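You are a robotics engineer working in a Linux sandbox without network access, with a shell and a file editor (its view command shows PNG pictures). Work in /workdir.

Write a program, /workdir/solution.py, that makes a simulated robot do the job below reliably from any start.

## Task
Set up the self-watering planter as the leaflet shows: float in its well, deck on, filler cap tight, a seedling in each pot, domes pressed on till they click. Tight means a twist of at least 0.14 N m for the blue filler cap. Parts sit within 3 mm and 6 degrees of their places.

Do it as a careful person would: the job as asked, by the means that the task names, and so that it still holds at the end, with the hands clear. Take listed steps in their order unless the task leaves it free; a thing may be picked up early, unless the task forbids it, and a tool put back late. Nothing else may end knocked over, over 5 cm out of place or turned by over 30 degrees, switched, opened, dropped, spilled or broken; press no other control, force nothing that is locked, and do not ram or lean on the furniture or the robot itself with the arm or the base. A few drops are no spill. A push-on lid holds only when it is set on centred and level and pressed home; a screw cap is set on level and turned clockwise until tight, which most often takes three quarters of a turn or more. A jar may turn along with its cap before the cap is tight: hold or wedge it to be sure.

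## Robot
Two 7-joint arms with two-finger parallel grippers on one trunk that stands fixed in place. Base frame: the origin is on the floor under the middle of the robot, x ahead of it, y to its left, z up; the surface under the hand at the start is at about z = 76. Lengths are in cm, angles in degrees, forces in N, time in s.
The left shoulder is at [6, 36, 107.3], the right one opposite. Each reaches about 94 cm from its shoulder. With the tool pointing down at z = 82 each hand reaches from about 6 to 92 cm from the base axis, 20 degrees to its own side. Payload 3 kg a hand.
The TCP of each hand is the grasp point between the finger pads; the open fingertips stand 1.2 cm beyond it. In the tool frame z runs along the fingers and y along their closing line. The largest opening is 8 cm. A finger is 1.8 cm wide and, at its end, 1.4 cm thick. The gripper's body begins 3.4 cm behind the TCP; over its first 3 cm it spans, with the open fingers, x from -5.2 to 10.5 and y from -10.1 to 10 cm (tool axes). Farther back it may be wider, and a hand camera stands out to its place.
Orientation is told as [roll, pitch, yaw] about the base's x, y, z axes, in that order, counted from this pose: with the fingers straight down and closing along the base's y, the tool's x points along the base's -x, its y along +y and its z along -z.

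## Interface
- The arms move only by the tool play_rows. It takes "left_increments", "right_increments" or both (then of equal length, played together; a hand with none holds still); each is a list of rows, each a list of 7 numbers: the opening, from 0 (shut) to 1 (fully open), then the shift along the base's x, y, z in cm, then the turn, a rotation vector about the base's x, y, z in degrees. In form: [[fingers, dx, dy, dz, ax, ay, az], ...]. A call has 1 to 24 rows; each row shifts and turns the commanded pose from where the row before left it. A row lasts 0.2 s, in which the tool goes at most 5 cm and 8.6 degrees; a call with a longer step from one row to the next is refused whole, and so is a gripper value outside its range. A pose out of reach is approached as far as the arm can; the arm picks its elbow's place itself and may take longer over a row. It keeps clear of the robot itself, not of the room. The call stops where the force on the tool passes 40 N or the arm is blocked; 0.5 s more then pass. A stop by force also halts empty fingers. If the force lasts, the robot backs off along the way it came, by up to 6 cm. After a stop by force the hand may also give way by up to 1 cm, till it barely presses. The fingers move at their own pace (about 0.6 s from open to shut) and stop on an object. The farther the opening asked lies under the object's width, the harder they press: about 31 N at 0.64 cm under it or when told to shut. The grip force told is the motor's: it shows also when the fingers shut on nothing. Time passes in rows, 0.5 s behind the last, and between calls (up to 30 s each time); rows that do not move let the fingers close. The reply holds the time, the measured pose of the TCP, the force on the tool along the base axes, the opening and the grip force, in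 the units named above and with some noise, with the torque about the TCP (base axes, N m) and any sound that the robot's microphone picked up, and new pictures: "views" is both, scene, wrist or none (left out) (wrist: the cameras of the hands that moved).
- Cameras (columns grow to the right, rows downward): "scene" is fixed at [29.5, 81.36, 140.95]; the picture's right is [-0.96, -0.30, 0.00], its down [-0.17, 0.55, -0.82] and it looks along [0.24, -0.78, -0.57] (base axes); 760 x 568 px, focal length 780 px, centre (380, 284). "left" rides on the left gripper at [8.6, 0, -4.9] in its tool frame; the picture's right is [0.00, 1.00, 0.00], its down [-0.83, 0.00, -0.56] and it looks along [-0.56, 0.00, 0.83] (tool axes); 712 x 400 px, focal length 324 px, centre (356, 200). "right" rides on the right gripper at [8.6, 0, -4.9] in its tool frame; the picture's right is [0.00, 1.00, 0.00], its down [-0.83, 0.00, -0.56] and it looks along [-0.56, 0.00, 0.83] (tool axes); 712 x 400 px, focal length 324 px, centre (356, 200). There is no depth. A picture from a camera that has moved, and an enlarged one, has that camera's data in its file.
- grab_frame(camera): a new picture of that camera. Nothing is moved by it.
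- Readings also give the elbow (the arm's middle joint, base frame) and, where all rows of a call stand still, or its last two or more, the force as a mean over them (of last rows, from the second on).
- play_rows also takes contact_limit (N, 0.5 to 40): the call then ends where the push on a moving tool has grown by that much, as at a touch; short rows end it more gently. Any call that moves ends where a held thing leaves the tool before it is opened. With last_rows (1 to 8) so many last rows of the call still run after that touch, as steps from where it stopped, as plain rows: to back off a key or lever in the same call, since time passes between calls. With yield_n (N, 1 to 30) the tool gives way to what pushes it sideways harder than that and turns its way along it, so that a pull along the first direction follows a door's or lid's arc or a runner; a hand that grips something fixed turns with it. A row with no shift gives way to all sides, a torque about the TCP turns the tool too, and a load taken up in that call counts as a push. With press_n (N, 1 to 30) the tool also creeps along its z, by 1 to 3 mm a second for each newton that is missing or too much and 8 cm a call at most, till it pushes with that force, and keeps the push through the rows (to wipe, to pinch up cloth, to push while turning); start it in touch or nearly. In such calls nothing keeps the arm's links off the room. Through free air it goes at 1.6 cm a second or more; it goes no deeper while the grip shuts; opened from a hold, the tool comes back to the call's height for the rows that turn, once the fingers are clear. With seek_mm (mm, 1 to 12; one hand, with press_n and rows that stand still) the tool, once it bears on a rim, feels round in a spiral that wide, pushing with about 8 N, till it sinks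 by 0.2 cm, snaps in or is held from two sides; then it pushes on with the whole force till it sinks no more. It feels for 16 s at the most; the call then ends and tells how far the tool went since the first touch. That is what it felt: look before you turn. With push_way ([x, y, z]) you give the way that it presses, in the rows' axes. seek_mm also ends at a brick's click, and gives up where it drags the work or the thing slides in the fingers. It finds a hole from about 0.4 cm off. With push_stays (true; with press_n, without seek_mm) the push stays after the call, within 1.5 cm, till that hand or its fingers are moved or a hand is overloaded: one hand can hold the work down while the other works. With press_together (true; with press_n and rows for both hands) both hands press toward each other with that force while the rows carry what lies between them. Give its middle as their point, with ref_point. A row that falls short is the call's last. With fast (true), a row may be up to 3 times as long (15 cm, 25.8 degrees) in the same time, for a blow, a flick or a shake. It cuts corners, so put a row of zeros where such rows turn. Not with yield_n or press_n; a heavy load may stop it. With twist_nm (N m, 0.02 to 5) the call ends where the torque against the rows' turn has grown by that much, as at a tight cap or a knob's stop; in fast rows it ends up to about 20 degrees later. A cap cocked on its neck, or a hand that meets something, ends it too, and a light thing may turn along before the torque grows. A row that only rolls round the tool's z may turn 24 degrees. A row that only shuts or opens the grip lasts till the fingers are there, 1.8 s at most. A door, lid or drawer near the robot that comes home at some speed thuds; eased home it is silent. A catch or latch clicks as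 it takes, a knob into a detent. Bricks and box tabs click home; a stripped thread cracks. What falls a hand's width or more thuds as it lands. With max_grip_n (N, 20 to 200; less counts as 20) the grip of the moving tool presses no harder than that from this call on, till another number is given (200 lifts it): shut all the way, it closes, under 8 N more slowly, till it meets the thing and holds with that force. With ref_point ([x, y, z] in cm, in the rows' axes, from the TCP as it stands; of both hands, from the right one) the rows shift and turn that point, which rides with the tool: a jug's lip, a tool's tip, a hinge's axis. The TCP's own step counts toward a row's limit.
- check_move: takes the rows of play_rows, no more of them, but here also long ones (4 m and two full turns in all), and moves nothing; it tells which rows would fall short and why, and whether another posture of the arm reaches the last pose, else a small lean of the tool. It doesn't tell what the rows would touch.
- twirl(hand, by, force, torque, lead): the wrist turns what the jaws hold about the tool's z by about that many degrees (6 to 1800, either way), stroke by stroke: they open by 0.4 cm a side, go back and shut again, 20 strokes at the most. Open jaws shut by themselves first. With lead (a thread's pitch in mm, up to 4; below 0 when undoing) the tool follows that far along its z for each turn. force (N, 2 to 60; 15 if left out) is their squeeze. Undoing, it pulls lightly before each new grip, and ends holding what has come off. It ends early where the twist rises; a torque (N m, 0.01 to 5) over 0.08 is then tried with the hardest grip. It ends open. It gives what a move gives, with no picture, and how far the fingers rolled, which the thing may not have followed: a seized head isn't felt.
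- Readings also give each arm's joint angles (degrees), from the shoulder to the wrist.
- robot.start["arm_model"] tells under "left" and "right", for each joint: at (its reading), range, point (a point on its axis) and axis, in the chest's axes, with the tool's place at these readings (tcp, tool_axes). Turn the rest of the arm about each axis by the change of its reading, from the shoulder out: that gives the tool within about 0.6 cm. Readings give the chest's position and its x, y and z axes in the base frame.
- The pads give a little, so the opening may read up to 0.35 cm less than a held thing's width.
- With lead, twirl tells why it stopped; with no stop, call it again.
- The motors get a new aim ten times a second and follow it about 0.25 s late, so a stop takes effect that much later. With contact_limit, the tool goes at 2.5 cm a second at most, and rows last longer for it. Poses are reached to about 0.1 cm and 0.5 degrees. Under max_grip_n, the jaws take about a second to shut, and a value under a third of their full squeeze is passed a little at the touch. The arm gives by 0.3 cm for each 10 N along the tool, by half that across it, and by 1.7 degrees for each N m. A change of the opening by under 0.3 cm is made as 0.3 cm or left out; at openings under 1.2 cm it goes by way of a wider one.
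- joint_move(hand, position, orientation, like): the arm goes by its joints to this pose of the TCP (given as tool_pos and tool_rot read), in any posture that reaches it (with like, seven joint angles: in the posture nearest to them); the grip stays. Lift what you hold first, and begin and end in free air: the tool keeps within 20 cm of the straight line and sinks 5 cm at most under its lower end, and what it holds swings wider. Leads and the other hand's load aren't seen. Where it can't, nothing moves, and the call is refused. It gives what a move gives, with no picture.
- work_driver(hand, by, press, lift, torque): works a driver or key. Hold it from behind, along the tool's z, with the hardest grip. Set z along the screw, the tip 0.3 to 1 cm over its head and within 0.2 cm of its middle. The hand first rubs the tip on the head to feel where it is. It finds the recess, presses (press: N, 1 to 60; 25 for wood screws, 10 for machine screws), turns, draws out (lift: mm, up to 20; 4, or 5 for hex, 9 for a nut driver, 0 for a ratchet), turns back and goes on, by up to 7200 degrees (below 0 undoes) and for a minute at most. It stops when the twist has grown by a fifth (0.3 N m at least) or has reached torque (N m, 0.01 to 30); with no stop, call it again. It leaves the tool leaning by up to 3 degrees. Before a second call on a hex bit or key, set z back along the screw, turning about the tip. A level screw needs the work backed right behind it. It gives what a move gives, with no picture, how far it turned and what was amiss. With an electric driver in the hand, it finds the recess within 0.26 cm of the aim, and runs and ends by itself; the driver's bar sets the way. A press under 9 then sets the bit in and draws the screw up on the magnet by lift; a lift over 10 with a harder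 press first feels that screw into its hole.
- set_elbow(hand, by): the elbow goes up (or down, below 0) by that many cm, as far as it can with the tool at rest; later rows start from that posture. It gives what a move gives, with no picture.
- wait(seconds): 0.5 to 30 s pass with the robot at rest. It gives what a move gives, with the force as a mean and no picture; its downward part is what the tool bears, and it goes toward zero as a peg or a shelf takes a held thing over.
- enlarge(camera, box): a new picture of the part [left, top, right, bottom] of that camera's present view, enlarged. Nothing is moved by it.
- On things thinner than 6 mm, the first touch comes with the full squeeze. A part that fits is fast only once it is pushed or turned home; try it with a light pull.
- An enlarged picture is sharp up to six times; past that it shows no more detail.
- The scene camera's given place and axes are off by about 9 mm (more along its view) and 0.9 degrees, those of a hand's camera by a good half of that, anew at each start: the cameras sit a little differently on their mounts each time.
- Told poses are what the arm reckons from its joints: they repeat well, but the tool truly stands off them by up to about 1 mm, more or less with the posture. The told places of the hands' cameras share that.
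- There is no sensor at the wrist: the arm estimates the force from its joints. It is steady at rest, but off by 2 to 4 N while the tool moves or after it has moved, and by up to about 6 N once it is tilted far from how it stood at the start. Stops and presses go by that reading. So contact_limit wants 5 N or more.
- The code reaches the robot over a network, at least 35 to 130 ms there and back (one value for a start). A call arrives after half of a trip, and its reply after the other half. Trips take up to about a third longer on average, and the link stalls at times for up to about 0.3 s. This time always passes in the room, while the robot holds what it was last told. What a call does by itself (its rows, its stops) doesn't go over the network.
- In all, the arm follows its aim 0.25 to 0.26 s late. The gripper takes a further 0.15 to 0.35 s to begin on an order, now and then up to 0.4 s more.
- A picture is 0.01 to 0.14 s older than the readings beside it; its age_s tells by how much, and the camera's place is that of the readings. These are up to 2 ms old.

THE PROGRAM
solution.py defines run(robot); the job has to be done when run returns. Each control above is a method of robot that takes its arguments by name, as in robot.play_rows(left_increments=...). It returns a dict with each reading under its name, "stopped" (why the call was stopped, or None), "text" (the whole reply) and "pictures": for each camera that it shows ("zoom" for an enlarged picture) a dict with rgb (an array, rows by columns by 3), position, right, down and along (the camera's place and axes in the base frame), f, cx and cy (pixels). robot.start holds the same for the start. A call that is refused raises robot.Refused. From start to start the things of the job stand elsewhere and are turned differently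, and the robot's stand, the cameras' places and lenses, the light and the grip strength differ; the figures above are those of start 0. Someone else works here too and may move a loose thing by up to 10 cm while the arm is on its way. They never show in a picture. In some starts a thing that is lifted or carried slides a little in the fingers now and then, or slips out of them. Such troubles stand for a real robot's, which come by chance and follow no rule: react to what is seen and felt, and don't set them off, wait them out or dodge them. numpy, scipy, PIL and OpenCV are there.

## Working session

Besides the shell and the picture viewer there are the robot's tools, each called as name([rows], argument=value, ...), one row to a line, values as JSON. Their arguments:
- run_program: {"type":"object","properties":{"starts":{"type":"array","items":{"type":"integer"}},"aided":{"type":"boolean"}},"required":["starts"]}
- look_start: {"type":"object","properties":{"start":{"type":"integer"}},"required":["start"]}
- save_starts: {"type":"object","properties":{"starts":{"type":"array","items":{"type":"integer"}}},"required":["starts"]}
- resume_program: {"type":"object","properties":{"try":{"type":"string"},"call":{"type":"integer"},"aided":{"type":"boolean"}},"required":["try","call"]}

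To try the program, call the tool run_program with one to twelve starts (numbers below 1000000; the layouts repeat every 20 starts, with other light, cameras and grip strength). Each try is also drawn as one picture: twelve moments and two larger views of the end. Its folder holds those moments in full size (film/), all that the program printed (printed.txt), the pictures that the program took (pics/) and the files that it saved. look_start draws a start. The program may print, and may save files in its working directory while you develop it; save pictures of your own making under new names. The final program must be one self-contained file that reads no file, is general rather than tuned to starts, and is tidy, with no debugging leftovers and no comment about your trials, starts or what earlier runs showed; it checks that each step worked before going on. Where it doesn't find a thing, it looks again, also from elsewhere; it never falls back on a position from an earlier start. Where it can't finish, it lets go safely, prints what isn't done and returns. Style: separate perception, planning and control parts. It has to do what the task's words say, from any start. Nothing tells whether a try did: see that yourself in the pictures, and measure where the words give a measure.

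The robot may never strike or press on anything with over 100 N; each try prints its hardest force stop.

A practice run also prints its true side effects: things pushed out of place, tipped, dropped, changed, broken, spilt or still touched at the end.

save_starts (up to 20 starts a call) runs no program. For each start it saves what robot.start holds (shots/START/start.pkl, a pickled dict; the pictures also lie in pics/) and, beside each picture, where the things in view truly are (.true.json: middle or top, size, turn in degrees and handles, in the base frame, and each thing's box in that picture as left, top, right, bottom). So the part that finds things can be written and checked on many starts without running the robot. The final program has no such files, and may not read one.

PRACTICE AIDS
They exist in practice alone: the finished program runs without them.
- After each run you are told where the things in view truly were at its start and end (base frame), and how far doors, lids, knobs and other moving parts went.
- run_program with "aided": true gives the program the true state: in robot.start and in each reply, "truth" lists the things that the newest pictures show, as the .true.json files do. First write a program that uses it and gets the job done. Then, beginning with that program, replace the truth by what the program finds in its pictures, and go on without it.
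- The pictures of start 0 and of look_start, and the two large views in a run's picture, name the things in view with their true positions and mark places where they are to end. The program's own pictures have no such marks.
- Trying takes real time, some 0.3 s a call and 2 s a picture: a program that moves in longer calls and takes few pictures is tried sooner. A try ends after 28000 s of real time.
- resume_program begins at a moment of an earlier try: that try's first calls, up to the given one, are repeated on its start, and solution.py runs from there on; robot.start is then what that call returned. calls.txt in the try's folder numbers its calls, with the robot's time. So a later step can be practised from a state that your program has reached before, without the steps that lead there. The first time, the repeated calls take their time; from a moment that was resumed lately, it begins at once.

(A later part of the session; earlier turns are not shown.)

```bash
cd /workdir && ls && wc -l src/* && cat dev/hook.py && cat build.sh
```

```text
build.sh
dev
mont.py
par.sh
pics
runs
sheet.py
shots
solution.py
src
start0
summ.py
summ.txt
v
   138 src/00_geometry.py
   302 src/10_parts.py
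   220 src/20_views.py
    83 src/22_fit.py
   200 src/24_search.py
    53 src/26_clutter.py
   193 src/30_world.py
    71 src/40_kinematics.py
    54 src/42_hand.py
   180 src/44_planner.py
   134 src/60_arm.py
   141 src/62_mover.py
   138 src/64_handler.py
   149 src/70_job.py
  2056 total


# ---------------- development hooks (not part of the final program) ----------------
import pickle, time, traceback
np.set_printoptions(precision=2, suppress=True, linewidth=200)
_LOG, _T = [], {'truth': [], 't': 0}
_NAMES = {'white planter trough': TROUGH, 'cork float': FLOAT, 'green planter deck': DECK, 'small clay pot': POT, 'basil seedling plug': PLUG, 'clear dome': DOME, 'blue filler cap': CAP}
_OUT = []
def say(*a):
    _OUT.append(' '.join(map(str, ('%5.0f' % _T['t'], len(_LOG), *a))))
    if _T.get('echo'): _print(_OUT[-1])
_print = print
def print(*a):
    say('!!', *a); _T.get('echo') or _print(len(_LOG), *a)
    k = str(a[0]).split(':')[0]; _T[k] = _T.get(k, 0) + 1
    if _T[k] > 3 or _T['t'] > 1300: raise RuntimeError('dev abort')
class Spy:
    def __init__(s, robot): s.robot, s.start, s.Refused = robot, robot.start, robot.Refused
    def __getattr__(s, name):
        def call(**k):
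            t0, s0 = time.time(), _T['t']
            try: r = getattr(s.robot, name)(**k)
            except s.Refused as e:
                _LOG.append((name, k, str(e))); say('REFUSED', name, e); raise
            _LOG.append((name, k, {**r, 'pictures': {c: {**p, 'rgb': cv2.imencode('.png', np.asarray(p['rgb']))[1]} for c, p in (r.get('pictures') or {}).items()}}))
            if r.get('truth'): _T['truth'] = r['truth']
            _T['t'] = r.get('time_s', _T['t']); _T.setdefault('wall', []).append((name, time.time() - t0, _T['t'] - s0, len(k.get('left_increments') or k.get('right_increments') or [])))
            extra = [l for l in r['text'].split('\n') if l.strip() and not l.startswith(('left_', 'right_', 'chest', 'time_s', 'stops so far')) and 'joints allow' not in l]
            if name not in ('grab_frame', 'enlarge') and extra and 'every row is in reach' not in r['text']:
                h = k.get('hand') or ('left' if 'left_increments' in k else 'right')
                say('  ', name, {a: b for a, b in k.items() if 'incr' not in a}, ' / '.join(extra).replace("; the commanded pose now lies on the row's line, as far along as the tool got", '')[:330], r.get(h + '_tool_pos'), r.get(h + '_contact_force'))
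            return r
        return call
def terr(t):
    c = [q for q in _T['truth'] if _NAMES.get(q['name']) is t.shape]
    if not c: return ''
    q = min(c, key=lambda q: norm(t.middle - q['centre']))
    return f" err{t.middle - q['centre']} tilt {t.pose.tilt:.1f}/{q['tilt']}" + ('' if t.shape.round else f" yaw{wrap(t.pose.yaw - q['yaw']):.1f}")
def after(cls, name, f):
    old = getattr(cls, name)
    def new(*a, **k):
        r = old(*a, **k); f(r, *a, **k); return r
    setattr(cls, name, new)
def before(cls, name, f):
    old = getattr(cls, name)
    def new(*a, **k):
        f(*a, **k); return old(*a, **k)
    setattr(cls, name, new)
def tool_text(arm, t):
    c = arm.kinematics.coordinates(t.p, t.R); return f'{c[:3].round(1)} y{c[6]:.0f} l{c[3:5].round()}'
_F = []
after(Search, 'fitted', lambda r, *a: _F.append(r))
def best(shape):
    c = [t for t in _F if t.shape is shape]; _F[:] = [t for t in _F if t.shape is not shape]
    t = max(c, key=lambda t: t.score, default=None); return f's{t.score:.2f} m{t.match:.2f} n{len(c)}' if t else ''
before(World, 'refit', lambda *a: _F.clear())
before(World, 'refit_planter', lambda *a: _F.clear())
after(World, 'refit', lambda r, w, t, v: say('  refit', t.name, len(v), best(t.shape), t.middle, f't{t.pose.tilt:.0f}', terr(t)))
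after(World, 'refit_planter', lambda r, w, v: say('  planter', [f'{f.match:.2f}' for f in _F], terr(w.one(TROUGH))) or _F.clear())
before(World, 'seen_in', lambda *a: _F.clear())
after(World, 'seen_in', lambda r, w, s, t, v: say('  seen_in', t.name, r, [(round(f.score, 2), round(f.match, 2), s.pose.to_local(f.pose.p).round(2).tolist(), round(angle_between(f.pose.axis, s.up).item(), 1)) for f in (max(_F[:len(_F) // 2], key=lambda f: f.match), max(_F[len(_F) // 2:], key=lambda f: f.match))]))
after(World, 'refit_base', lambda r, w, t, a: say('  base', t.name, [f'{f.match:.2f}' for f in _F], t.middle, terr(t)))
after(World, 'find_again', lambda r, w, t, v: say('  found again', t.name, best(t.shape), t.middle, round(t.pose.yaw), terr(t)))
after(World, 'find_parts', lambda r, w, sh, v, c, h: say('  parts', sh.name, [(t.middle.round(1).tolist(), round(t.score, 2), round(t.pose.tilt)) for t in w.loose(sh)], 'doubt', len(r)))
after(World, 'find_large', lambda r, w, *a: say('  large', [(t.name, t.middle.round(1).tolist(), round(t.score, 2), round(t.pose.yaw), round(t.pose.tilt)) for t in w.things]))
after(Search, 'held', lambda r, s, pose, tool: say('  held', r.name, f'm{r.match:.2f}', 'slid', (r.middle - pose.to_world(r.shape.middle)) @ tool.R, turn_vector(r.pose.R @ pose.R.T) @ tool.R, terr(r)))
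before(Handler, 'take', lambda s, p: say('take', p.arm.hand, p.thing.name, f'cost {p.cost:.1f}', tool_text(p.arm, p.thing.pose @ p.grip), '->', tool_text(p.arm, p.goal @ p.grip), f'tilt {p.thing.pose.tilt:.0f}>{p.goal.tilt:.0f}'))
after(Handler, 'lower', lambda r, s, arm, seat, tool: say('  lowered', f'left {r:.2f}', 'off', arm.pose.p - tool.p, 'F', arm.force, 'op', arm.opening, 'dq %.0f' % abs(arm.joints - arm.kinematics.solve(arm.pose.p[None], arm.pose.R[None])[0]).max()))
before(Job, 'attempt', lambda s, name, *a, **k: say('==', name))
after(Arm, 'unwind', lambda r, a: say('  unwound', a.hand, a.joints.round()))
_run = run
def run(robot):
    t0 = time.time()
    try: _run(Spy(robot))
    except Exception as e: say(traceback.format_exc()); _print(e if 'dev abort' in str(e) else traceback.format_exc()[-600:])
    finally:
        if not _T.get('echo'):
            open('trace.txt', 'w').write('\n'.join(_OUT) + '\n'); pickle.dump((dict(robot.start), _LOG), open('log.pkl', 'wb')); pickle.dump(_T.get('wall'), open('wall.pkl', 'wb'))
        _print('calls', len(_LOG), 'pictures', sum(l[0] in ('grab_frame', 'enlarge') for l in _LOG), 'sim %.0f real %.0f cpu %.0f' % (_T['t'], time.time() - t0, time.process_time()))
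#!/bin/bash
cd /workdir && cat src/[0-9]*.py "$@" > solution.py
```

```bash
cd /workdir && cat src/00* src/10* src/20* src/22*
```

```text
"""Set up the self-watering planter: float, deck, filler cap, pots, seedlings, domes.

Parts of this file, in order: geometry, part models, perception, planning, control, the job.
Lengths are in cm, angles in degrees, forces in N, all in the robot's base frame unless said otherwise.
"""
import itertools
from functools import partial

import cv2
import numpy as np
from scipy import ndimage
from scipy.linalg import block_diag
from scipy.spatial.transform import Rotation

# ======================================================================================================
# Geometry
# ======================================================================================================

EX, EY, EZ = np.eye(3)
TOOL_DOWN = np.diag([-1.0, 1.0, -1.0])
HANDS = ("left", "right")
SIDE = {"left": 1, "right": -1}


def norm(v, axis=-1):
    return np.linalg.norm(v, axis=axis)


def unit(v):
    v = np.asarray(v, float)
    return v / np.maximum(norm(v), 1e-9)[..., None]


def wrap(angle):
    return (angle + 180.0) % 360.0 - 180.0


def turn(vector):
    """Rotation matrix (or matrices) of a rotation vector in degrees."""
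    return Rotation.from_rotvec(np.array(vector, float), degrees=True).as_matrix()


def turn_vector(matrix):
    return Rotation.from_matrix(matrix).as_rotvec(degrees=True)


def angle_between(a, b):
    return np.degrees(np.arccos(np.clip(np.sum(unit(a) * unit(b), axis=-1), -1, 1)))


def swing(a, b):
    """The shortest rotation vector that takes direction a to direction b."""
    axis = np.cross(a, b) + 1e-9 * EX
    return unit(axis) * angle_between(a, b)[..., None]


def tool_rotation(yaw, lean=0.0):
    """Tool pointing down, turned by yaw; a positive lean lowers the camera's side."""
    return turn(yaw * EZ) @ turn(-lean * EY) @ TOOL_DOWN


def grid(*axes):
    return np.stack(np.meshgrid(*axes, indexing="ij"), axis=-1).reshape(-1, len(axes)).astype(float)


def span(half, step):
    """Evenly spaced values around zero."""
    n = int(round(half / step))
    return np.arange(-n, n + 1) * step


def box_distance(points, low, high):
    d = np.maximum(np.asarray(low, np.float32) - points, points - np.asarray(high, np.float32))
    return norm(np.maximum(d, 0)) + np.minimum(d.max(axis=-1), 0)


class Pose:
    """A place p and a rotation R, whose columns are the frame's axes."""

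    def __init__(self, p=(0, 0, 0), R=None):
        self.p = np.array(p, float)
        self.R = np.eye(3) if R is None else np.array(R, float)

    def __matmul__(self, other):
        return Pose(self.p + self.R @ other.p, self.R @ other.R)

    def inverse(self):
        return Pose(-self.R.T @ self.p, self.R.T)

    def to_world(self, points):
        return np.asarray(points) @ self.R.T + self.p

    def to_local(self, points):
        return (np.asarray(points) - self.p) @ self.R

    def shifted(self, by):
        return Pose(self.p + by, self.R)

    def along(self, distance):
        """Shifted along its own z."""
        return self.shifted(distance * self.axis)

    def aligned(self, axis):
        """Turned the shortest way till its z has that direction."""
        return Pose(self.p, turn(swing(self.axis, axis)) @ self.R)

    def off(self, other):
        """The distance and the angle to another pose."""
        return norm(self.p - other.p), norm(turn_vector(self.R @ other.R.T))

    def at_height(self, z):
        return Pose([self.p[0], self.p[1], z], self.R)

    @property
    def axis(self):
        return self.R[:, 2]

    @property
    def tilt(self):
        return float(angle_between(self.axis, EZ))

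    @property
    def yaw(self):
        return float(np.degrees(np.arctan2(self.R[1, 0], self.R[0, 0])))


class Trouble(Exception):
    """A step went wrong in a way that a new look and a new try may mend."""


class Lost(Trouble):
    """A thing isn't where it was thought to be."""

    def __init__(self, thing, message):
        super().__init__(message)
        self.thing = thing


# ======================================================================================================
# Part models: each in its own frame, z up, with the origin in the middle of its foot
# ======================================================================================================

def circle(radius, z, x=0.0, gap=0.35):
    """Points along a level circle, and its direction at each."""
    a = np.linspace(0, 2 * np.pi, max(10, int(2 * np.pi * radius / gap)), endpoint=False)
    return np.c_[x + radius * np.cos(a), radius * np.sin(a), z + 0 * a], np.c_[-np.sin(a), np.cos(a), 0 * a]


def line(a, b, gap=0.35):
    a, b = np.array(a, float), np.array(b, float)
    n = max(2, int(norm(b - a) / gap))
    return a + ((np.arange(n) + 0.5) / n)[:, None] * (b - a), np.tile(unit(b - a), (n, 1))


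def rectangle(x, y, z, gap=0.7):
    corners = [(x, y, z), (-x, y, z), (-x, -y, z), (x, -y, z)]
    return joined(line(corners[i - 1], corners[i], gap) for i in range(4))


def joined(curves):
    return tuple(np.vstack(part) for part in zip(*curves))


def box_skin(low, high, gap):
    """Points over the faces of a box."""
    points = grid(*(np.linspace(a, b, int(np.ceil((b - a) / gap)) + 1) for a, b in zip(low, high)))
    return points[box_distance(points, low, high) > -1e-3]


class Shape:
    """A box. Other shapes tell their own solid, edges and colours."""

    round = False

    def __init__(self, name, low, high):
        self.name, self.low, self.high = name, np.array(low, float), np.array(high, float)
        self.middle, self.height = (self.low + self.high) / 2, self.high[2]
        self.skin = box_skin(low, high, max(1.0, max(self.high - self.low) / 16))
        self.edges = rectangle(high[0], high[1], high[2])
        self.patches = []

    def distance(self, points):
        """Signed distance to the room that the thing takes up."""
        return box_distance(points, self.low, self.high)

    def opaque(self, points):
        return self.distance(points) < -0.03

    def curves(self, eye):
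        return self.edges

    def hides(self, points, eye):
        """Which of the points the thing covers for that eye."""
        way = eye - points + 1e-9
        a, b = (self.low - points) / way, (self.high - points) / way
        enter, leave = np.minimum(a, b).max(axis=1).clip(0), np.maximum(a, b).min(axis=1).clip(max=1)
        hit = enter < leave
        along = enter[hit, None] + (leave - enter)[hit, None] * np.linspace(0.1, 0.99, 20) ** 1.6
        hit[hit] = self.opaque(points[hit, None] + along[..., None] * way[hit, None]).any(axis=1)
        return hit

    def outline(self, eye):
        """The points and directions of the edges that show from there."""
        points, tangents = self.curves(eye)
        shown = ~self.hides(points, eye)
        return points[shown], tangents[shown]


class Turned(Shape):
    """A body of revolution, given by (radius, height) pairs."""

    round = True
    CELL, MARGIN = 0.025, 4.0

    def __init__(self, name, profile, rims, walls, patches, solid=None):
        self.radius, height = np.max(profile, axis=0)
        super().__init__(name, (-self.radius, -self.radius, 0), (self.radius, self.radius, height))
        inside = self.section(profile)
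        self.distances = self.CELL * (ndimage.distance_transform_edt(~inside) - ndimage.distance_transform_edt(inside))
        self.solid = ndimage.binary_erosion(self.section(solid or profile), iterations=2, border_value=1)
        self.walls = walls
        self.edges = joined(circle(r, z) for r, z in rims)
        self.patches = [(colour, joined(circle(r, z, gap=0.8) for r, z in rings)[0]) for colour, rings in patches]
        steps = [np.linspace(a, b, int(norm(np.subtract(b, a)) / 0.9) + 2) for a, b in zip(profile, profile[1:])]
        self.skin = joined(circle(r, z, gap=0.7) for r, z in np.unique(np.vstack(steps), axis=0) if r > 0)[0]

    def section(self, profile):
        size = np.array([self.height + 2 * self.MARGIN, self.radius + self.MARGIN]) / self.CELL
        corners = np.rint((np.array(profile) + [0, self.MARGIN]) / self.CELL).astype(np.int32)
        return cv2.fillPoly(np.zeros(size.astype(int), np.uint8), [corners], 1) > 0

    def look_up(self, table, points):
        row = np.rint((points[..., 2] + self.MARGIN) / self.CELL).astype(int)
        column = np.rint(np.hypot(points[..., 0], points[..., 1]) / self.CELL).astype(int)
        return table[row.clip(0, table.shape[0] - 1), column.clip(0, table.shape[1] - 1)]

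    def distance(self, points):
        return np.maximum(self.look_up(self.distances, points), super().distance(points))

    def opaque(self, points):
        return self.look_up(self.solid, points)

    def curves(self, eye):
        curves = [self.edges]
        for (r0, z0), (r1, z1) in self.walls:
            grazing = (r0 + (r1 - r0) / (z1 - z0) * (eye[2] - z0)) / max(np.hypot(eye[0], eye[1]), 1e-6)
            if abs(grazing) < 0.97:
                for a in np.arctan2(eye[1], eye[0]) + np.arccos(grazing) * np.array([1, -1]):
                    out = np.array([np.cos(a), np.sin(a), 0])
                    curves.append(line(r0 * out + z0 * EZ, r1 * out + z1 * EZ))
        return joined(curves)


class Trough(Shape):
    """An open box with rounded edges, a ledge for the deck along each long wall, and the float's well."""

    HALF, WALL, HEIGHT, FLOOR, ROUNDING = (13.49, 3.7), 0.47, 5.8, 0.4, 0.16
    LEDGE_Y, LEDGE_Z = 2.8, 5.27
    WELL_X, WELL_OUTER, WELL_INNER, WELL_TOP = 10.4, 1.26, 0.91, 3.41

    def __init__(self):
        (x, y), top = self.HALF, self.HEIGHT
        super().__init__("trough", (-x, -y, 0), (x, y, top))
        self.edges = joined([*(line((-12.5, at, self.LEDGE_Z), (12.5, at, self.LEDGE_Z), 1.2) for at in (-self.LEDGE_Y, self.LEDGE_Y)),
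                             *(circle(r, self.WELL_TOP, self.WELL_X, 0.25) for r in (self.WELL_OUTER, self.WELL_INNER))])
        self.patches = [("white", grid(span(12, 2), (-3, 0, 3), (top,))),
                        ("not white", rectangle(x + 3.5, y + 4, 2.0, 3.0)[0])]

    def curves(self, eye):
        """A rounded edge shows sharply only where the sight line grazes it."""
        curves, r = [self.edges], self.ROUNDING
        for (out, along, half, length), side in itertools.product(((EX, EY, *self.HALF), (EY, EX, *self.HALF[::-1])), (1, -1)):
            for inset, z, facing, up in ((r, self.HEIGHT - r, 1, 1), (self.WALL - r, self.HEIGHT - r, -1, 1), (r, r + 0.07, 1, -1)):
                axis = side * (half - inset) * out + z * EZ
                normal = unit(np.cross(eye - axis, along))
                normal = normal * np.sign(normal[2] * up)
                if (normal @ out) * side * facing > -0.05:
                    point, reach = axis + r * normal, (length - 0.6) * along
                    curves.append(line(point - reach, point + reach, 0.03 * length + 0.2))
        return joined(curves)

    def opaque(self, points):
        return self.distance(points) < -0.09

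    def distance(self, points):
        x, y = np.subtract(self.HALF, self.WALL)
        hollow = np.minimum(box_distance(points, (-x, -y, self.LEDGE_Z), (x, y, 99)),
                            box_distance(points, (-x, -self.LEDGE_Y, self.FLOOR), (x, self.LEDGE_Y, 99)))
        walls = np.maximum(super().distance(points), -hollow)
        out = np.hypot(points[..., 0] - self.WELL_X, points[..., 1])
        well = np.maximum(np.maximum(out - self.WELL_OUTER, self.WELL_INNER - out), points[..., 2] - self.WELL_TOP)
        return np.minimum(walls, np.maximum(well, -points[..., 2]))


class Deck(Shape):
    HALF, THICKNESS = (12.9, 3.1), 0.5
    HOLES_X, HOLE = (-8.8, -2.4, 4.0), 2.1
    NECK_X, NECK_OUTER, NECK_INNER, NECK_TOP = 10.4, 1.28, 0.94, 2.12

    def __init__(self):
        (x, y), top = self.HALF, self.THICKNESS
        super().__init__("deck", (-x, -y, 0), (x, y, self.NECK_TOP))
        self.skin = np.vstack([box_skin((-x, -y, 0), (x, y, top), 1.3),
                               circle(self.NECK_OUTER, self.NECK_TOP, self.NECK_X)[0]])
        self.edges = joined([rectangle(x, y, top), *(circle(self.HOLE, top, hole) for hole in self.HOLES_X),
                             circle(self.NECK_OUTER, self.NECK_TOP, self.NECK_X, 0.25),
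                             circle(self.NECK_INNER, self.NECK_TOP, self.NECK_X, 0.25)])
        face = grid(span(12, 1.5), span(2.6, 1.3), (top,))
        self.patches = [("green", face[self.distance(face) < 0.05]),
                        ("not green", rectangle(x + 1.5, y + 1.5, top, 2.5)[0]),
                        ("not green", joined(circle(0.8, top, hole) for hole in self.HOLES_X)[0])]

    def distance(self, points):
        x, y = self.HALF
        plate = box_distance(points, (-x, -y, 0), (x, y, self.THICKNESS))
        holes = np.min([np.hypot(points[..., 0] - hole, points[..., 1]) for hole in self.HOLES_X], axis=0)
        out = np.hypot(points[..., 0] - self.NECK_X, points[..., 1])
        neck = np.maximum(out - self.NECK_OUTER, abs(points[..., 2] - self.NECK_TOP / 2) - self.NECK_TOP / 2)
        return np.maximum(np.minimum(plate, neck), np.maximum(self.HOLE - holes, self.NECK_INNER - out))


class Board(Shape):
    HALF, THICKNESS, RIM = (30.0, 10.0), 1.1, 0.22

    def __init__(self):
        (x, y), top = self.HALF, self.THICKNESS
        super().__init__("work board", (-x, -y, 0), (x, y, top))
        self.edges = rectangle(x - self.RIM, y - self.RIM, top)
        inside, around = rectangle(x - 1.2, y - 1.2, top, 3.0)[0], rectangle(x + 1.2, y + 1.2, top, 3.0)[0]
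        self.patches = [("grey blue", inside), ("not wood", inside), ("not grey blue", around)]


class Leaflet(Shape):
    """A sheet that leans back on a prop: its foot along x at -y, its top edge at RIDGE_Y."""

    HALF, HEIGHT, RIDGE_Y = (21.0, 9.65), 26.5, 5.4

    def __init__(self):
        (x, y), top = self.HALF, self.HEIGHT
        super().__init__("leaflet", (-x, -y, 0), (x, y, top))
        corners = [(x, -y, 0), (-x, -y, 0), (-x, self.RIDGE_Y, top), (x, self.RIDGE_Y, top)]
        self.edges = joined(line(corners[i - 1], corners[i], 1.0) for i in range(4))
        face = grid(span(19, 3.8), np.linspace(0.04, 0.8, 8))
        around = np.vstack([grid((-23, 23), np.linspace(0.04, 0.8, 8)), grid(span(19, 2.4), (-0.08,))])
        self.patches = [(colour, np.c_[at[:, 0], (y + self.RIDGE_Y) * at[:, 1] - y, top * at[:, 1]])
                        for colour, at in (("white", face), ("not white", around))]

    def distance(self, points):
        y = self.HALF[1]
        face = (points + y * EY) @ unit([0, -self.HEIGHT, y + self.RIDGE_Y])
        return np.maximum(face, super().distance(points))


TROUGH, DECK, BOARD, LEAFLET = Trough(), Deck(), Board(), Leaflet()

FLOAT = Turned("float",
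               profile=[(0, 0), (0.85, 0), (0.85, 2.25), (0.19, 2.25), (0.19, 4.67), (0.4, 4.67), (0.4, 5.6), (0, 5.6)],
               solid=[(0, 0.15), (0.85, 0.15), (0.85, 2.25), (0.19, 2.25), (0.19, 4.7), (0.39, 4.7), (0.39, 5.53), (0, 5.53)],
               rims=[(0.85, 0.15), (0.85, 2.25), (0.39, 4.69), (0.39, 5.53)],
< truncated lines 360-469 >
...its mount, and its colour cast."""

    def __init__(self):
        self.mount = Pose()
        self.cast = np.zeros(3, np.float32)

    def balance(self, view):
        """Takes the cast from the work board, which is the bluest of the pale surfaces."""
        pale = view.colour("pale", 1) > 0.9
        if pale.sum() > 500:
            logs = np.log(view.smooth(1)[pale] + 6)
            warm = logs[:, 0] - logs[:, 2]
            self.cast = np.median(logs[warm <= np.percentile(warm, 25)], axis=0) - BOARD_COLOUR
        view.maps.clear()


class View:
    """One picture of a hand's camera, and the measurements that are made in it."""

    DIRECTIONS = 8

    def __init__(self, camera, picture, tool, opening):
        axes = np.c_[picture["right"], picture["down"], picture["along"]]
        self.camera, self.tool = camera, tool
        self.told = Pose(picture["position"], Rotation.from_matrix(axes).as_matrix())
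        self.f, self.centre = picture["f"], np.array([picture["cx"], picture["cy"]]) - 0.5
        self.rgb = np.asarray(picture["rgb"], np.uint8)[..., :3]
        self.size = np.array(self.rgb.shape[1::-1])
        self.fingers = [Thing(shape, tool @ Pose(side * opening / 2 * EY, np.diag([side, side, 1])))
                        for side in (1, -1) for shape in (FINGER, FINGER_ROOT)]
        self.maps = {}

    @property
    def eye(self):
        return self.remembered(self.camera.mount, lambda: self.told @ self.camera.mount)

    def pixels(self, seen):
        """Pixels of points that are given in the camera's frame."""
        return self.f * seen[..., :2] / np.maximum(seen[..., 2:], 0.1) + self.centre

    def project(self, points):
        return self.pixels(self.eye.to_local(points))

    def scale(self, point):
        """Pixels to the centimetre at that point."""
        return self.f / max(self.eye.to_local(point)[2], 1.0)

    def shows(self, points, others=()):
        """Which points lie in the picture and are not covered by the fingers or by other things."""
        pixels, eye = self.project(points), self.eye.p
        shown = np.all((pixels > 3) & (pixels < self.size - 4), axis=-1)
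        column, row = pixels[shown].astype(int).T
        by_fingers = not self.clear_of(self.fingers, 0)[row, column].all()
        for other in (*(self.fingers if by_fingers else ()), *others):
            if shown.any():
                shown[shown] = ~other.hides(points[shown], eye)
        return shown

    def outline(self, thing, others=()):
        """The thing's edge points that show, with their pixels and the edges' normals in the picture."""
        points, tangents = thing.outline(self.eye.p)
        shown = self.shows(points, [other for other in others if other is not thing])
        if thing.shape.round:
            column, row = (self.project(points[shown]) / 4).astype(int).T
            shown[shown] = self.colour("leaf", 2)[row, column] < 0.15
        points, pixels = points[shown], self.project(points[shown])
        along = unit(self.project(points + 0.01 * tangents[shown]) - pixels)
        return points, pixels, np.c_[-along[:, 1], along[:, 0]]

    def remembered(self, key, make):
        if key not in self.maps:
            self.maps[key] = make()
        return self.maps[key]

    def smooth(self, level):
        """The picture, halved that many times."""
        if level == 0:
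            return self.remembered(0, lambda: cv2.GaussianBlur(self.rgb.astype(np.float32), (0, 0), 0.7))
        return self.remembered(level, lambda: cv2.pyrDown(self.smooth(level - 1)))

    def edges_near(self, pixels, normals, reach):
        """How far along each normal the likeliest edge lies, within reach pixels, and whether there is one."""
        level = int(np.clip(np.log2(reach / 3), 0, 3))
        reach = reach / 2 ** level
        steps = span(reach + 1, 0.5)
        along = np.c_[normals[:, 1], -normals[:, 0]]
        taps = []
        for aside in (-1.5, 0, 1.5):
            at = np.float32(pixels[:, None] / 2 ** level + steps[:, None] * normals[:, None] + aside * along[:, None])
            taps.append(cv2.remap(self.smooth(level), at, None, cv2.INTER_LINEAR, borderMode=cv2.BORDER_REPLICATE))
        colours = sum(taps) / 3
        slope = norm(colours[:, 2:] - colours[:, :-2])
        before, here, after = slope[:, :-2], slope[:, 1:-1], slope[:, 2:]
        contrast = here / (norm(colours[:, 2:-2]) + 20)
        straight = here > 0.6 * norm(taps[2] - taps[0])[:, 2:-2]
        peak = (here >= after) & (here > before) & (contrast > 0.02) & (here > np.clip(np.percentile(slope, 35), 1.2, 2.5)) & straight
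        merit = peak * np.sqrt(contrast.clip(max=0.3)) * np.exp(-(steps[2:-2] / reach) ** 2)
        best = np.arange(len(pixels)), merit.argmax(axis=1)
        between = 0.25 * (before - after)[best] / np.minimum((before - 2 * here + after)[best], -1e-6)
        return (steps[2:-2][best[1]] + between) * 2 ** level, merit[best] > 0

    def edge_map(self, level):
        """For each pixel and direction, how near a clear edge of that direction lies (0 to 255)."""
        def make():
            picture = self.smooth(level)
            dx, dy = (cv2.Sobel(picture, -1, *order) / (norm(picture)[..., None] + 25) / 8 for order in ((1, 0), (0, 1)))
            strongest = np.argmax(dx ** 2 + dy ** 2, axis=2)[..., None]
            dx, dy = (np.take_along_axis(d, strongest, 2)[..., 0] for d in (dx, dy))
            ridge = cv2.Canny(np.int16(dx * 1e4), np.int16(dy * 1e4), 100, 150, L2gradient=True) > 0
            power = dx ** 2 + dy ** 2
            clear, angle = ridge * power / (power + 0.025 ** 2), np.arctan2(dy, dx)
            layers = []
            for k in range(self.DIRECTIONS):
                layer = np.uint8(255 * clear * (4 * np.cos(2 * (angle - k * np.pi / self.DIRECTIONS)) - 2.5).clip(0, 1))
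                wider = [np.uint8(share * cv2.dilate(layer, cv2.getStructuringElement(cv2.MORPH_ELLIPSE, (n, n))))
                         for n, share in ((3, 0.85), (5, 0.45))]
                layers.append(np.maximum.reduce([layer, *wider]))
            return np.stack(layers, axis=-1)
        return self.remembered(("edges", level), make)

    def cells(self, points, shifts, level):
        """Rows and columns, at that level, of the points under each of the shifts, and which lie in the picture."""
        eye = self.eye
        x, y, z = np.float32(eye.to_local(points)).T[:, None] + np.float32(shifts @ eye.R).T[..., None]
        near = np.float32(self.f / 2 ** level) / np.maximum(z, 1)
        row, column = ((c * near + np.float32(o / 2 ** level + 0.5)).astype(np.int32) for c, o in zip((y, x), self.centre[::-1]))
        rows, columns = self.smooth(level).shape[:2]
        inside = (row >= 0) & (row < rows) & (column >= 0) & (column < columns)
        return row * inside, column * inside, inside

    def level_for(self, point, tolerance):
        return int(np.clip(np.rint(np.log2(tolerance * self.scale(point) / 1.5)), 0, 4))

    def edge_scores(self, thing, shifts, tolerance, others=(), most=90):
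        """How well the thing's edges meet the picture's under each shift, and the number of points tried."""
        points, _, normals = self.outline(thing, others)
        every = len(points) // most + 1
        level = self.level_for(thing.middle, tolerance)
        direction = np.rint(np.arctan2(normals[::every, 1], normals[::every, 0]) / np.pi * self.DIRECTIONS).astype(int)
        row, column, inside = self.cells(points[::every], shifts, level)
        met = self.edge_map(level)[row, column, direction % self.DIRECTIONS] * inside
        return met.sum(axis=1) * (every / 255), len(points)

    def hues(self):
        unclipped = ramp(self.smooth(0).min(axis=2, keepdims=True), 240, 215)
        r, g, b = np.moveaxis(np.log(self.smooth(0) + 6) - self.camera.cast * unclipped, 2, 0)
        return dict(red=r - g, blue=b - g, warm=r - b, purple=r + b - 2 * g, light=g, whiteness=np.minimum(r, b))

    def colour(self, name, level, scale=8.0):
        """How much each pixel looks like that colour, from 0 to 1; a line is judged at scale pixels to the cm."""
        width = 2 * int(0.6 * 1.3 ** np.rint(np.log(scale) / np.log(1.3))) + 1 if name == "white line" else 0

        def make():
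            if name.startswith("not "):
                return 1 - self.colour(name[4:], level)
            if level > 0:
                return cv2.pyrDown(self.colour(name, level - 1, scale))
            hues = self.remembered("hues", self.hues)
            if width:
                ridge = cv2.morphologyEx(hues["whiteness"], cv2.MORPH_TOPHAT, np.ones((width, width), np.uint8))
                return cv2.dilate(ramp(ridge, 0.08, 0.22) * ramp(abs(hues["warm"]), 0.6, 0.4), np.ones((3, 3)))
            likeness = 1.0
            for measure, (low, high) in COLOURS[name].items():
                soft = 0.15 if measure == "light" else 0.04
                likeness = likeness * ramp(np.minimum(hues[measure] - low, high - hues[measure]), -soft, soft)
            return likeness
        return self.remembered((name, level, width), make)

    def colour_scores(self, thing, shifts, tolerance):
        """For each of the thing's colour patches and each shift: the summed likeness, and the share in view."""
        level = max(self.level_for(thing.middle, tolerance) - 1, 0)
        scores = []
        for name, points in thing.shape.patches:
            row, column, inside = self.cells(thing.pose.to_world(points), shifts, level)
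            inside &= self.clear_of(self.fingers, level)[row, column]
            likeness = self.colour(name, level, self.scale(thing.middle))[row, column]
            scores.append([(likeness * inside).mean(axis=1), inside.mean(axis=1)])
        return np.array(scores)

    def clear_of(self, things, level):
        """The pixels on which none of those things shows."""
        def make():
            mask = np.ones(self.smooth(level).shape[:2], np.uint8)
            for thing in things:
                seen = self.eye.to_local(thing.skin)
                corners = self.pixels(seen[seen[:, 2] > 1]) / 2 ** level
                if len(corners):
                    cv2.fillConvexPoly(mask, cv2.convexHull(np.int32(np.rint(corners))), 0)
            return mask > 0
        return self.remembered((level, *(thing.pose for thing in things)), make)


# ======================================================================================================
# Perception: exact places, by fitting the models' edges to the pictures
# ======================================================================================================

class Belief:
    """Where a thing is expected before it is measured: spreads in cm and degrees along the given axes."""

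    def __init__(self, pose, shift=1.0, tilt=10.0, axes=np.eye(3)):
        self.pose = pose
        self.weights = np.kron(np.eye(2), axes.T) / np.r_[np.ones(3) * shift, np.ones(3) * tilt][:, None]

    def error(self, pose):
        return np.r_[pose.p - self.pose.p, turn_vector(pose.R @ self.pose.R.T)]


class Fit:
    """Moves things, and cameras on their mounts, till the things' edges lie on those in the pictures."""

    VIEW_SPREAD = 0.04

    def __init__(self, things, views, others=(), beliefs=None, cameras=(), shifts=None):
        self.things, self.views, self.others, self.cameras = list(things), views, others, list(cameras)
        self.beliefs = beliefs or [Belief(thing.pose) for thing in things]
        self.shifts = np.zeros((len(views), 3)) if shifts is None else np.array(shifts)
        self.first_shift = 6 * (len(self.things) + len(self.cameras))

    def run(self, *reaches):
        for reach in reaches:
            self.step(reach)
        return self

    def measurements(self, reach):
        """Edge offsets in pixels, their slopes by all unknowns, and how far they were sought."""
        for (i, thing), (j, view) in itertools.product(enumerate(self.things), enumerate(self.views)):
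            points, _, normals = view.outline(thing, self.others)
            if len(points) < 5:
                continue
            eye, sought = view.eye, max(reach * view.scale(thing.middle), 1.5)
            seen = eye.to_local(points + self.shifts[j])
            offsets, found = view.edges_near(view.pixels(seen), normals, sought)
            slope = view.f / seen[:, 2:] * np.c_[normals, -np.sum(normals * seen[:, :2], axis=1) / seen[:, 2]]
            by_place = slope @ eye.R.T
            J = np.zeros((len(points), self.first_shift + self.shifts.size))
            J[:, 6 * i:6 * i + 6] = np.c_[by_place, np.radians(np.cross(points - thing.pose.p, by_place))]
            J[:, self.first_shift + 3 * j:][:, :3] = by_place
            if view.camera in self.cameras:
                k = 6 * (len(self.things) + self.cameras.index(view.camera))
                J[:, k:k + 6] = -np.c_[slope, np.radians(np.cross(seen, slope))]
            yield offsets[found], J[found], np.full(found.sum(), sought)

    def step(self, reach):
        found = list(self.measurements(reach))
        if not found:
            return
        offsets, J, sought = (np.concatenate(part) for part in zip(*found))
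        beliefs = self.beliefs + [Belief(Pose(), 0.7, 0.7)] * len(self.cameras)
        poses = [thing.pose for thing in self.things] + [camera.mount for camera in self.cameras]
        stiffness = block_diag(*(b.weights.T @ b.weights for b in beliefs), np.eye(self.shifts.size) / self.VIEW_SPREAD ** 2)
        error = np.concatenate([b.error(pose) for b, pose in zip(beliefs, poses)] + [self.shifts.ravel()])
        change = np.zeros(J.shape[1])
        for _ in range(4):
            weights = 1 / ((0.3 * sought) ** 2 + (offsets - J @ change) ** 2)
            weighted = J.T * weights
            change = np.linalg.solve(weighted @ J + stiffness, weighted @ offsets - stiffness @ error)
        changes = change[:self.first_shift].reshape(-1, 6)
        for thing, by in zip(self.things, changes):
            thing.pose = Pose(thing.pose.p + by[:3], turn(by[3:]) @ thing.pose.R)
        for camera, by in zip(self.cameras, changes[len(self.things):]):
            camera.mount = camera.mount @ Pose(by[:3], turn(by[3:]))
        self.shifts += change[self.first_shift:].reshape(-1, 3)

    def support(self, within=0.06):
        """The share of the edge points in view that have an edge of the picture right beside them."""
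        hits = total = 0
        for thing, (view, shift) in itertools.product(self.things, zip(self.views, self.shifts)):
            points, _, normals = view.outline(thing, self.others)
            if len(points):
                near = max(within * view.scale(thing.middle), 0.8)
                offsets, found = view.edges_near(view.project(points + shift), normals, 2 * near)
                hits, total = hits + np.sum(found & (abs(offsets) < near)), total + len(points)
        return hits / (total + 10)
```

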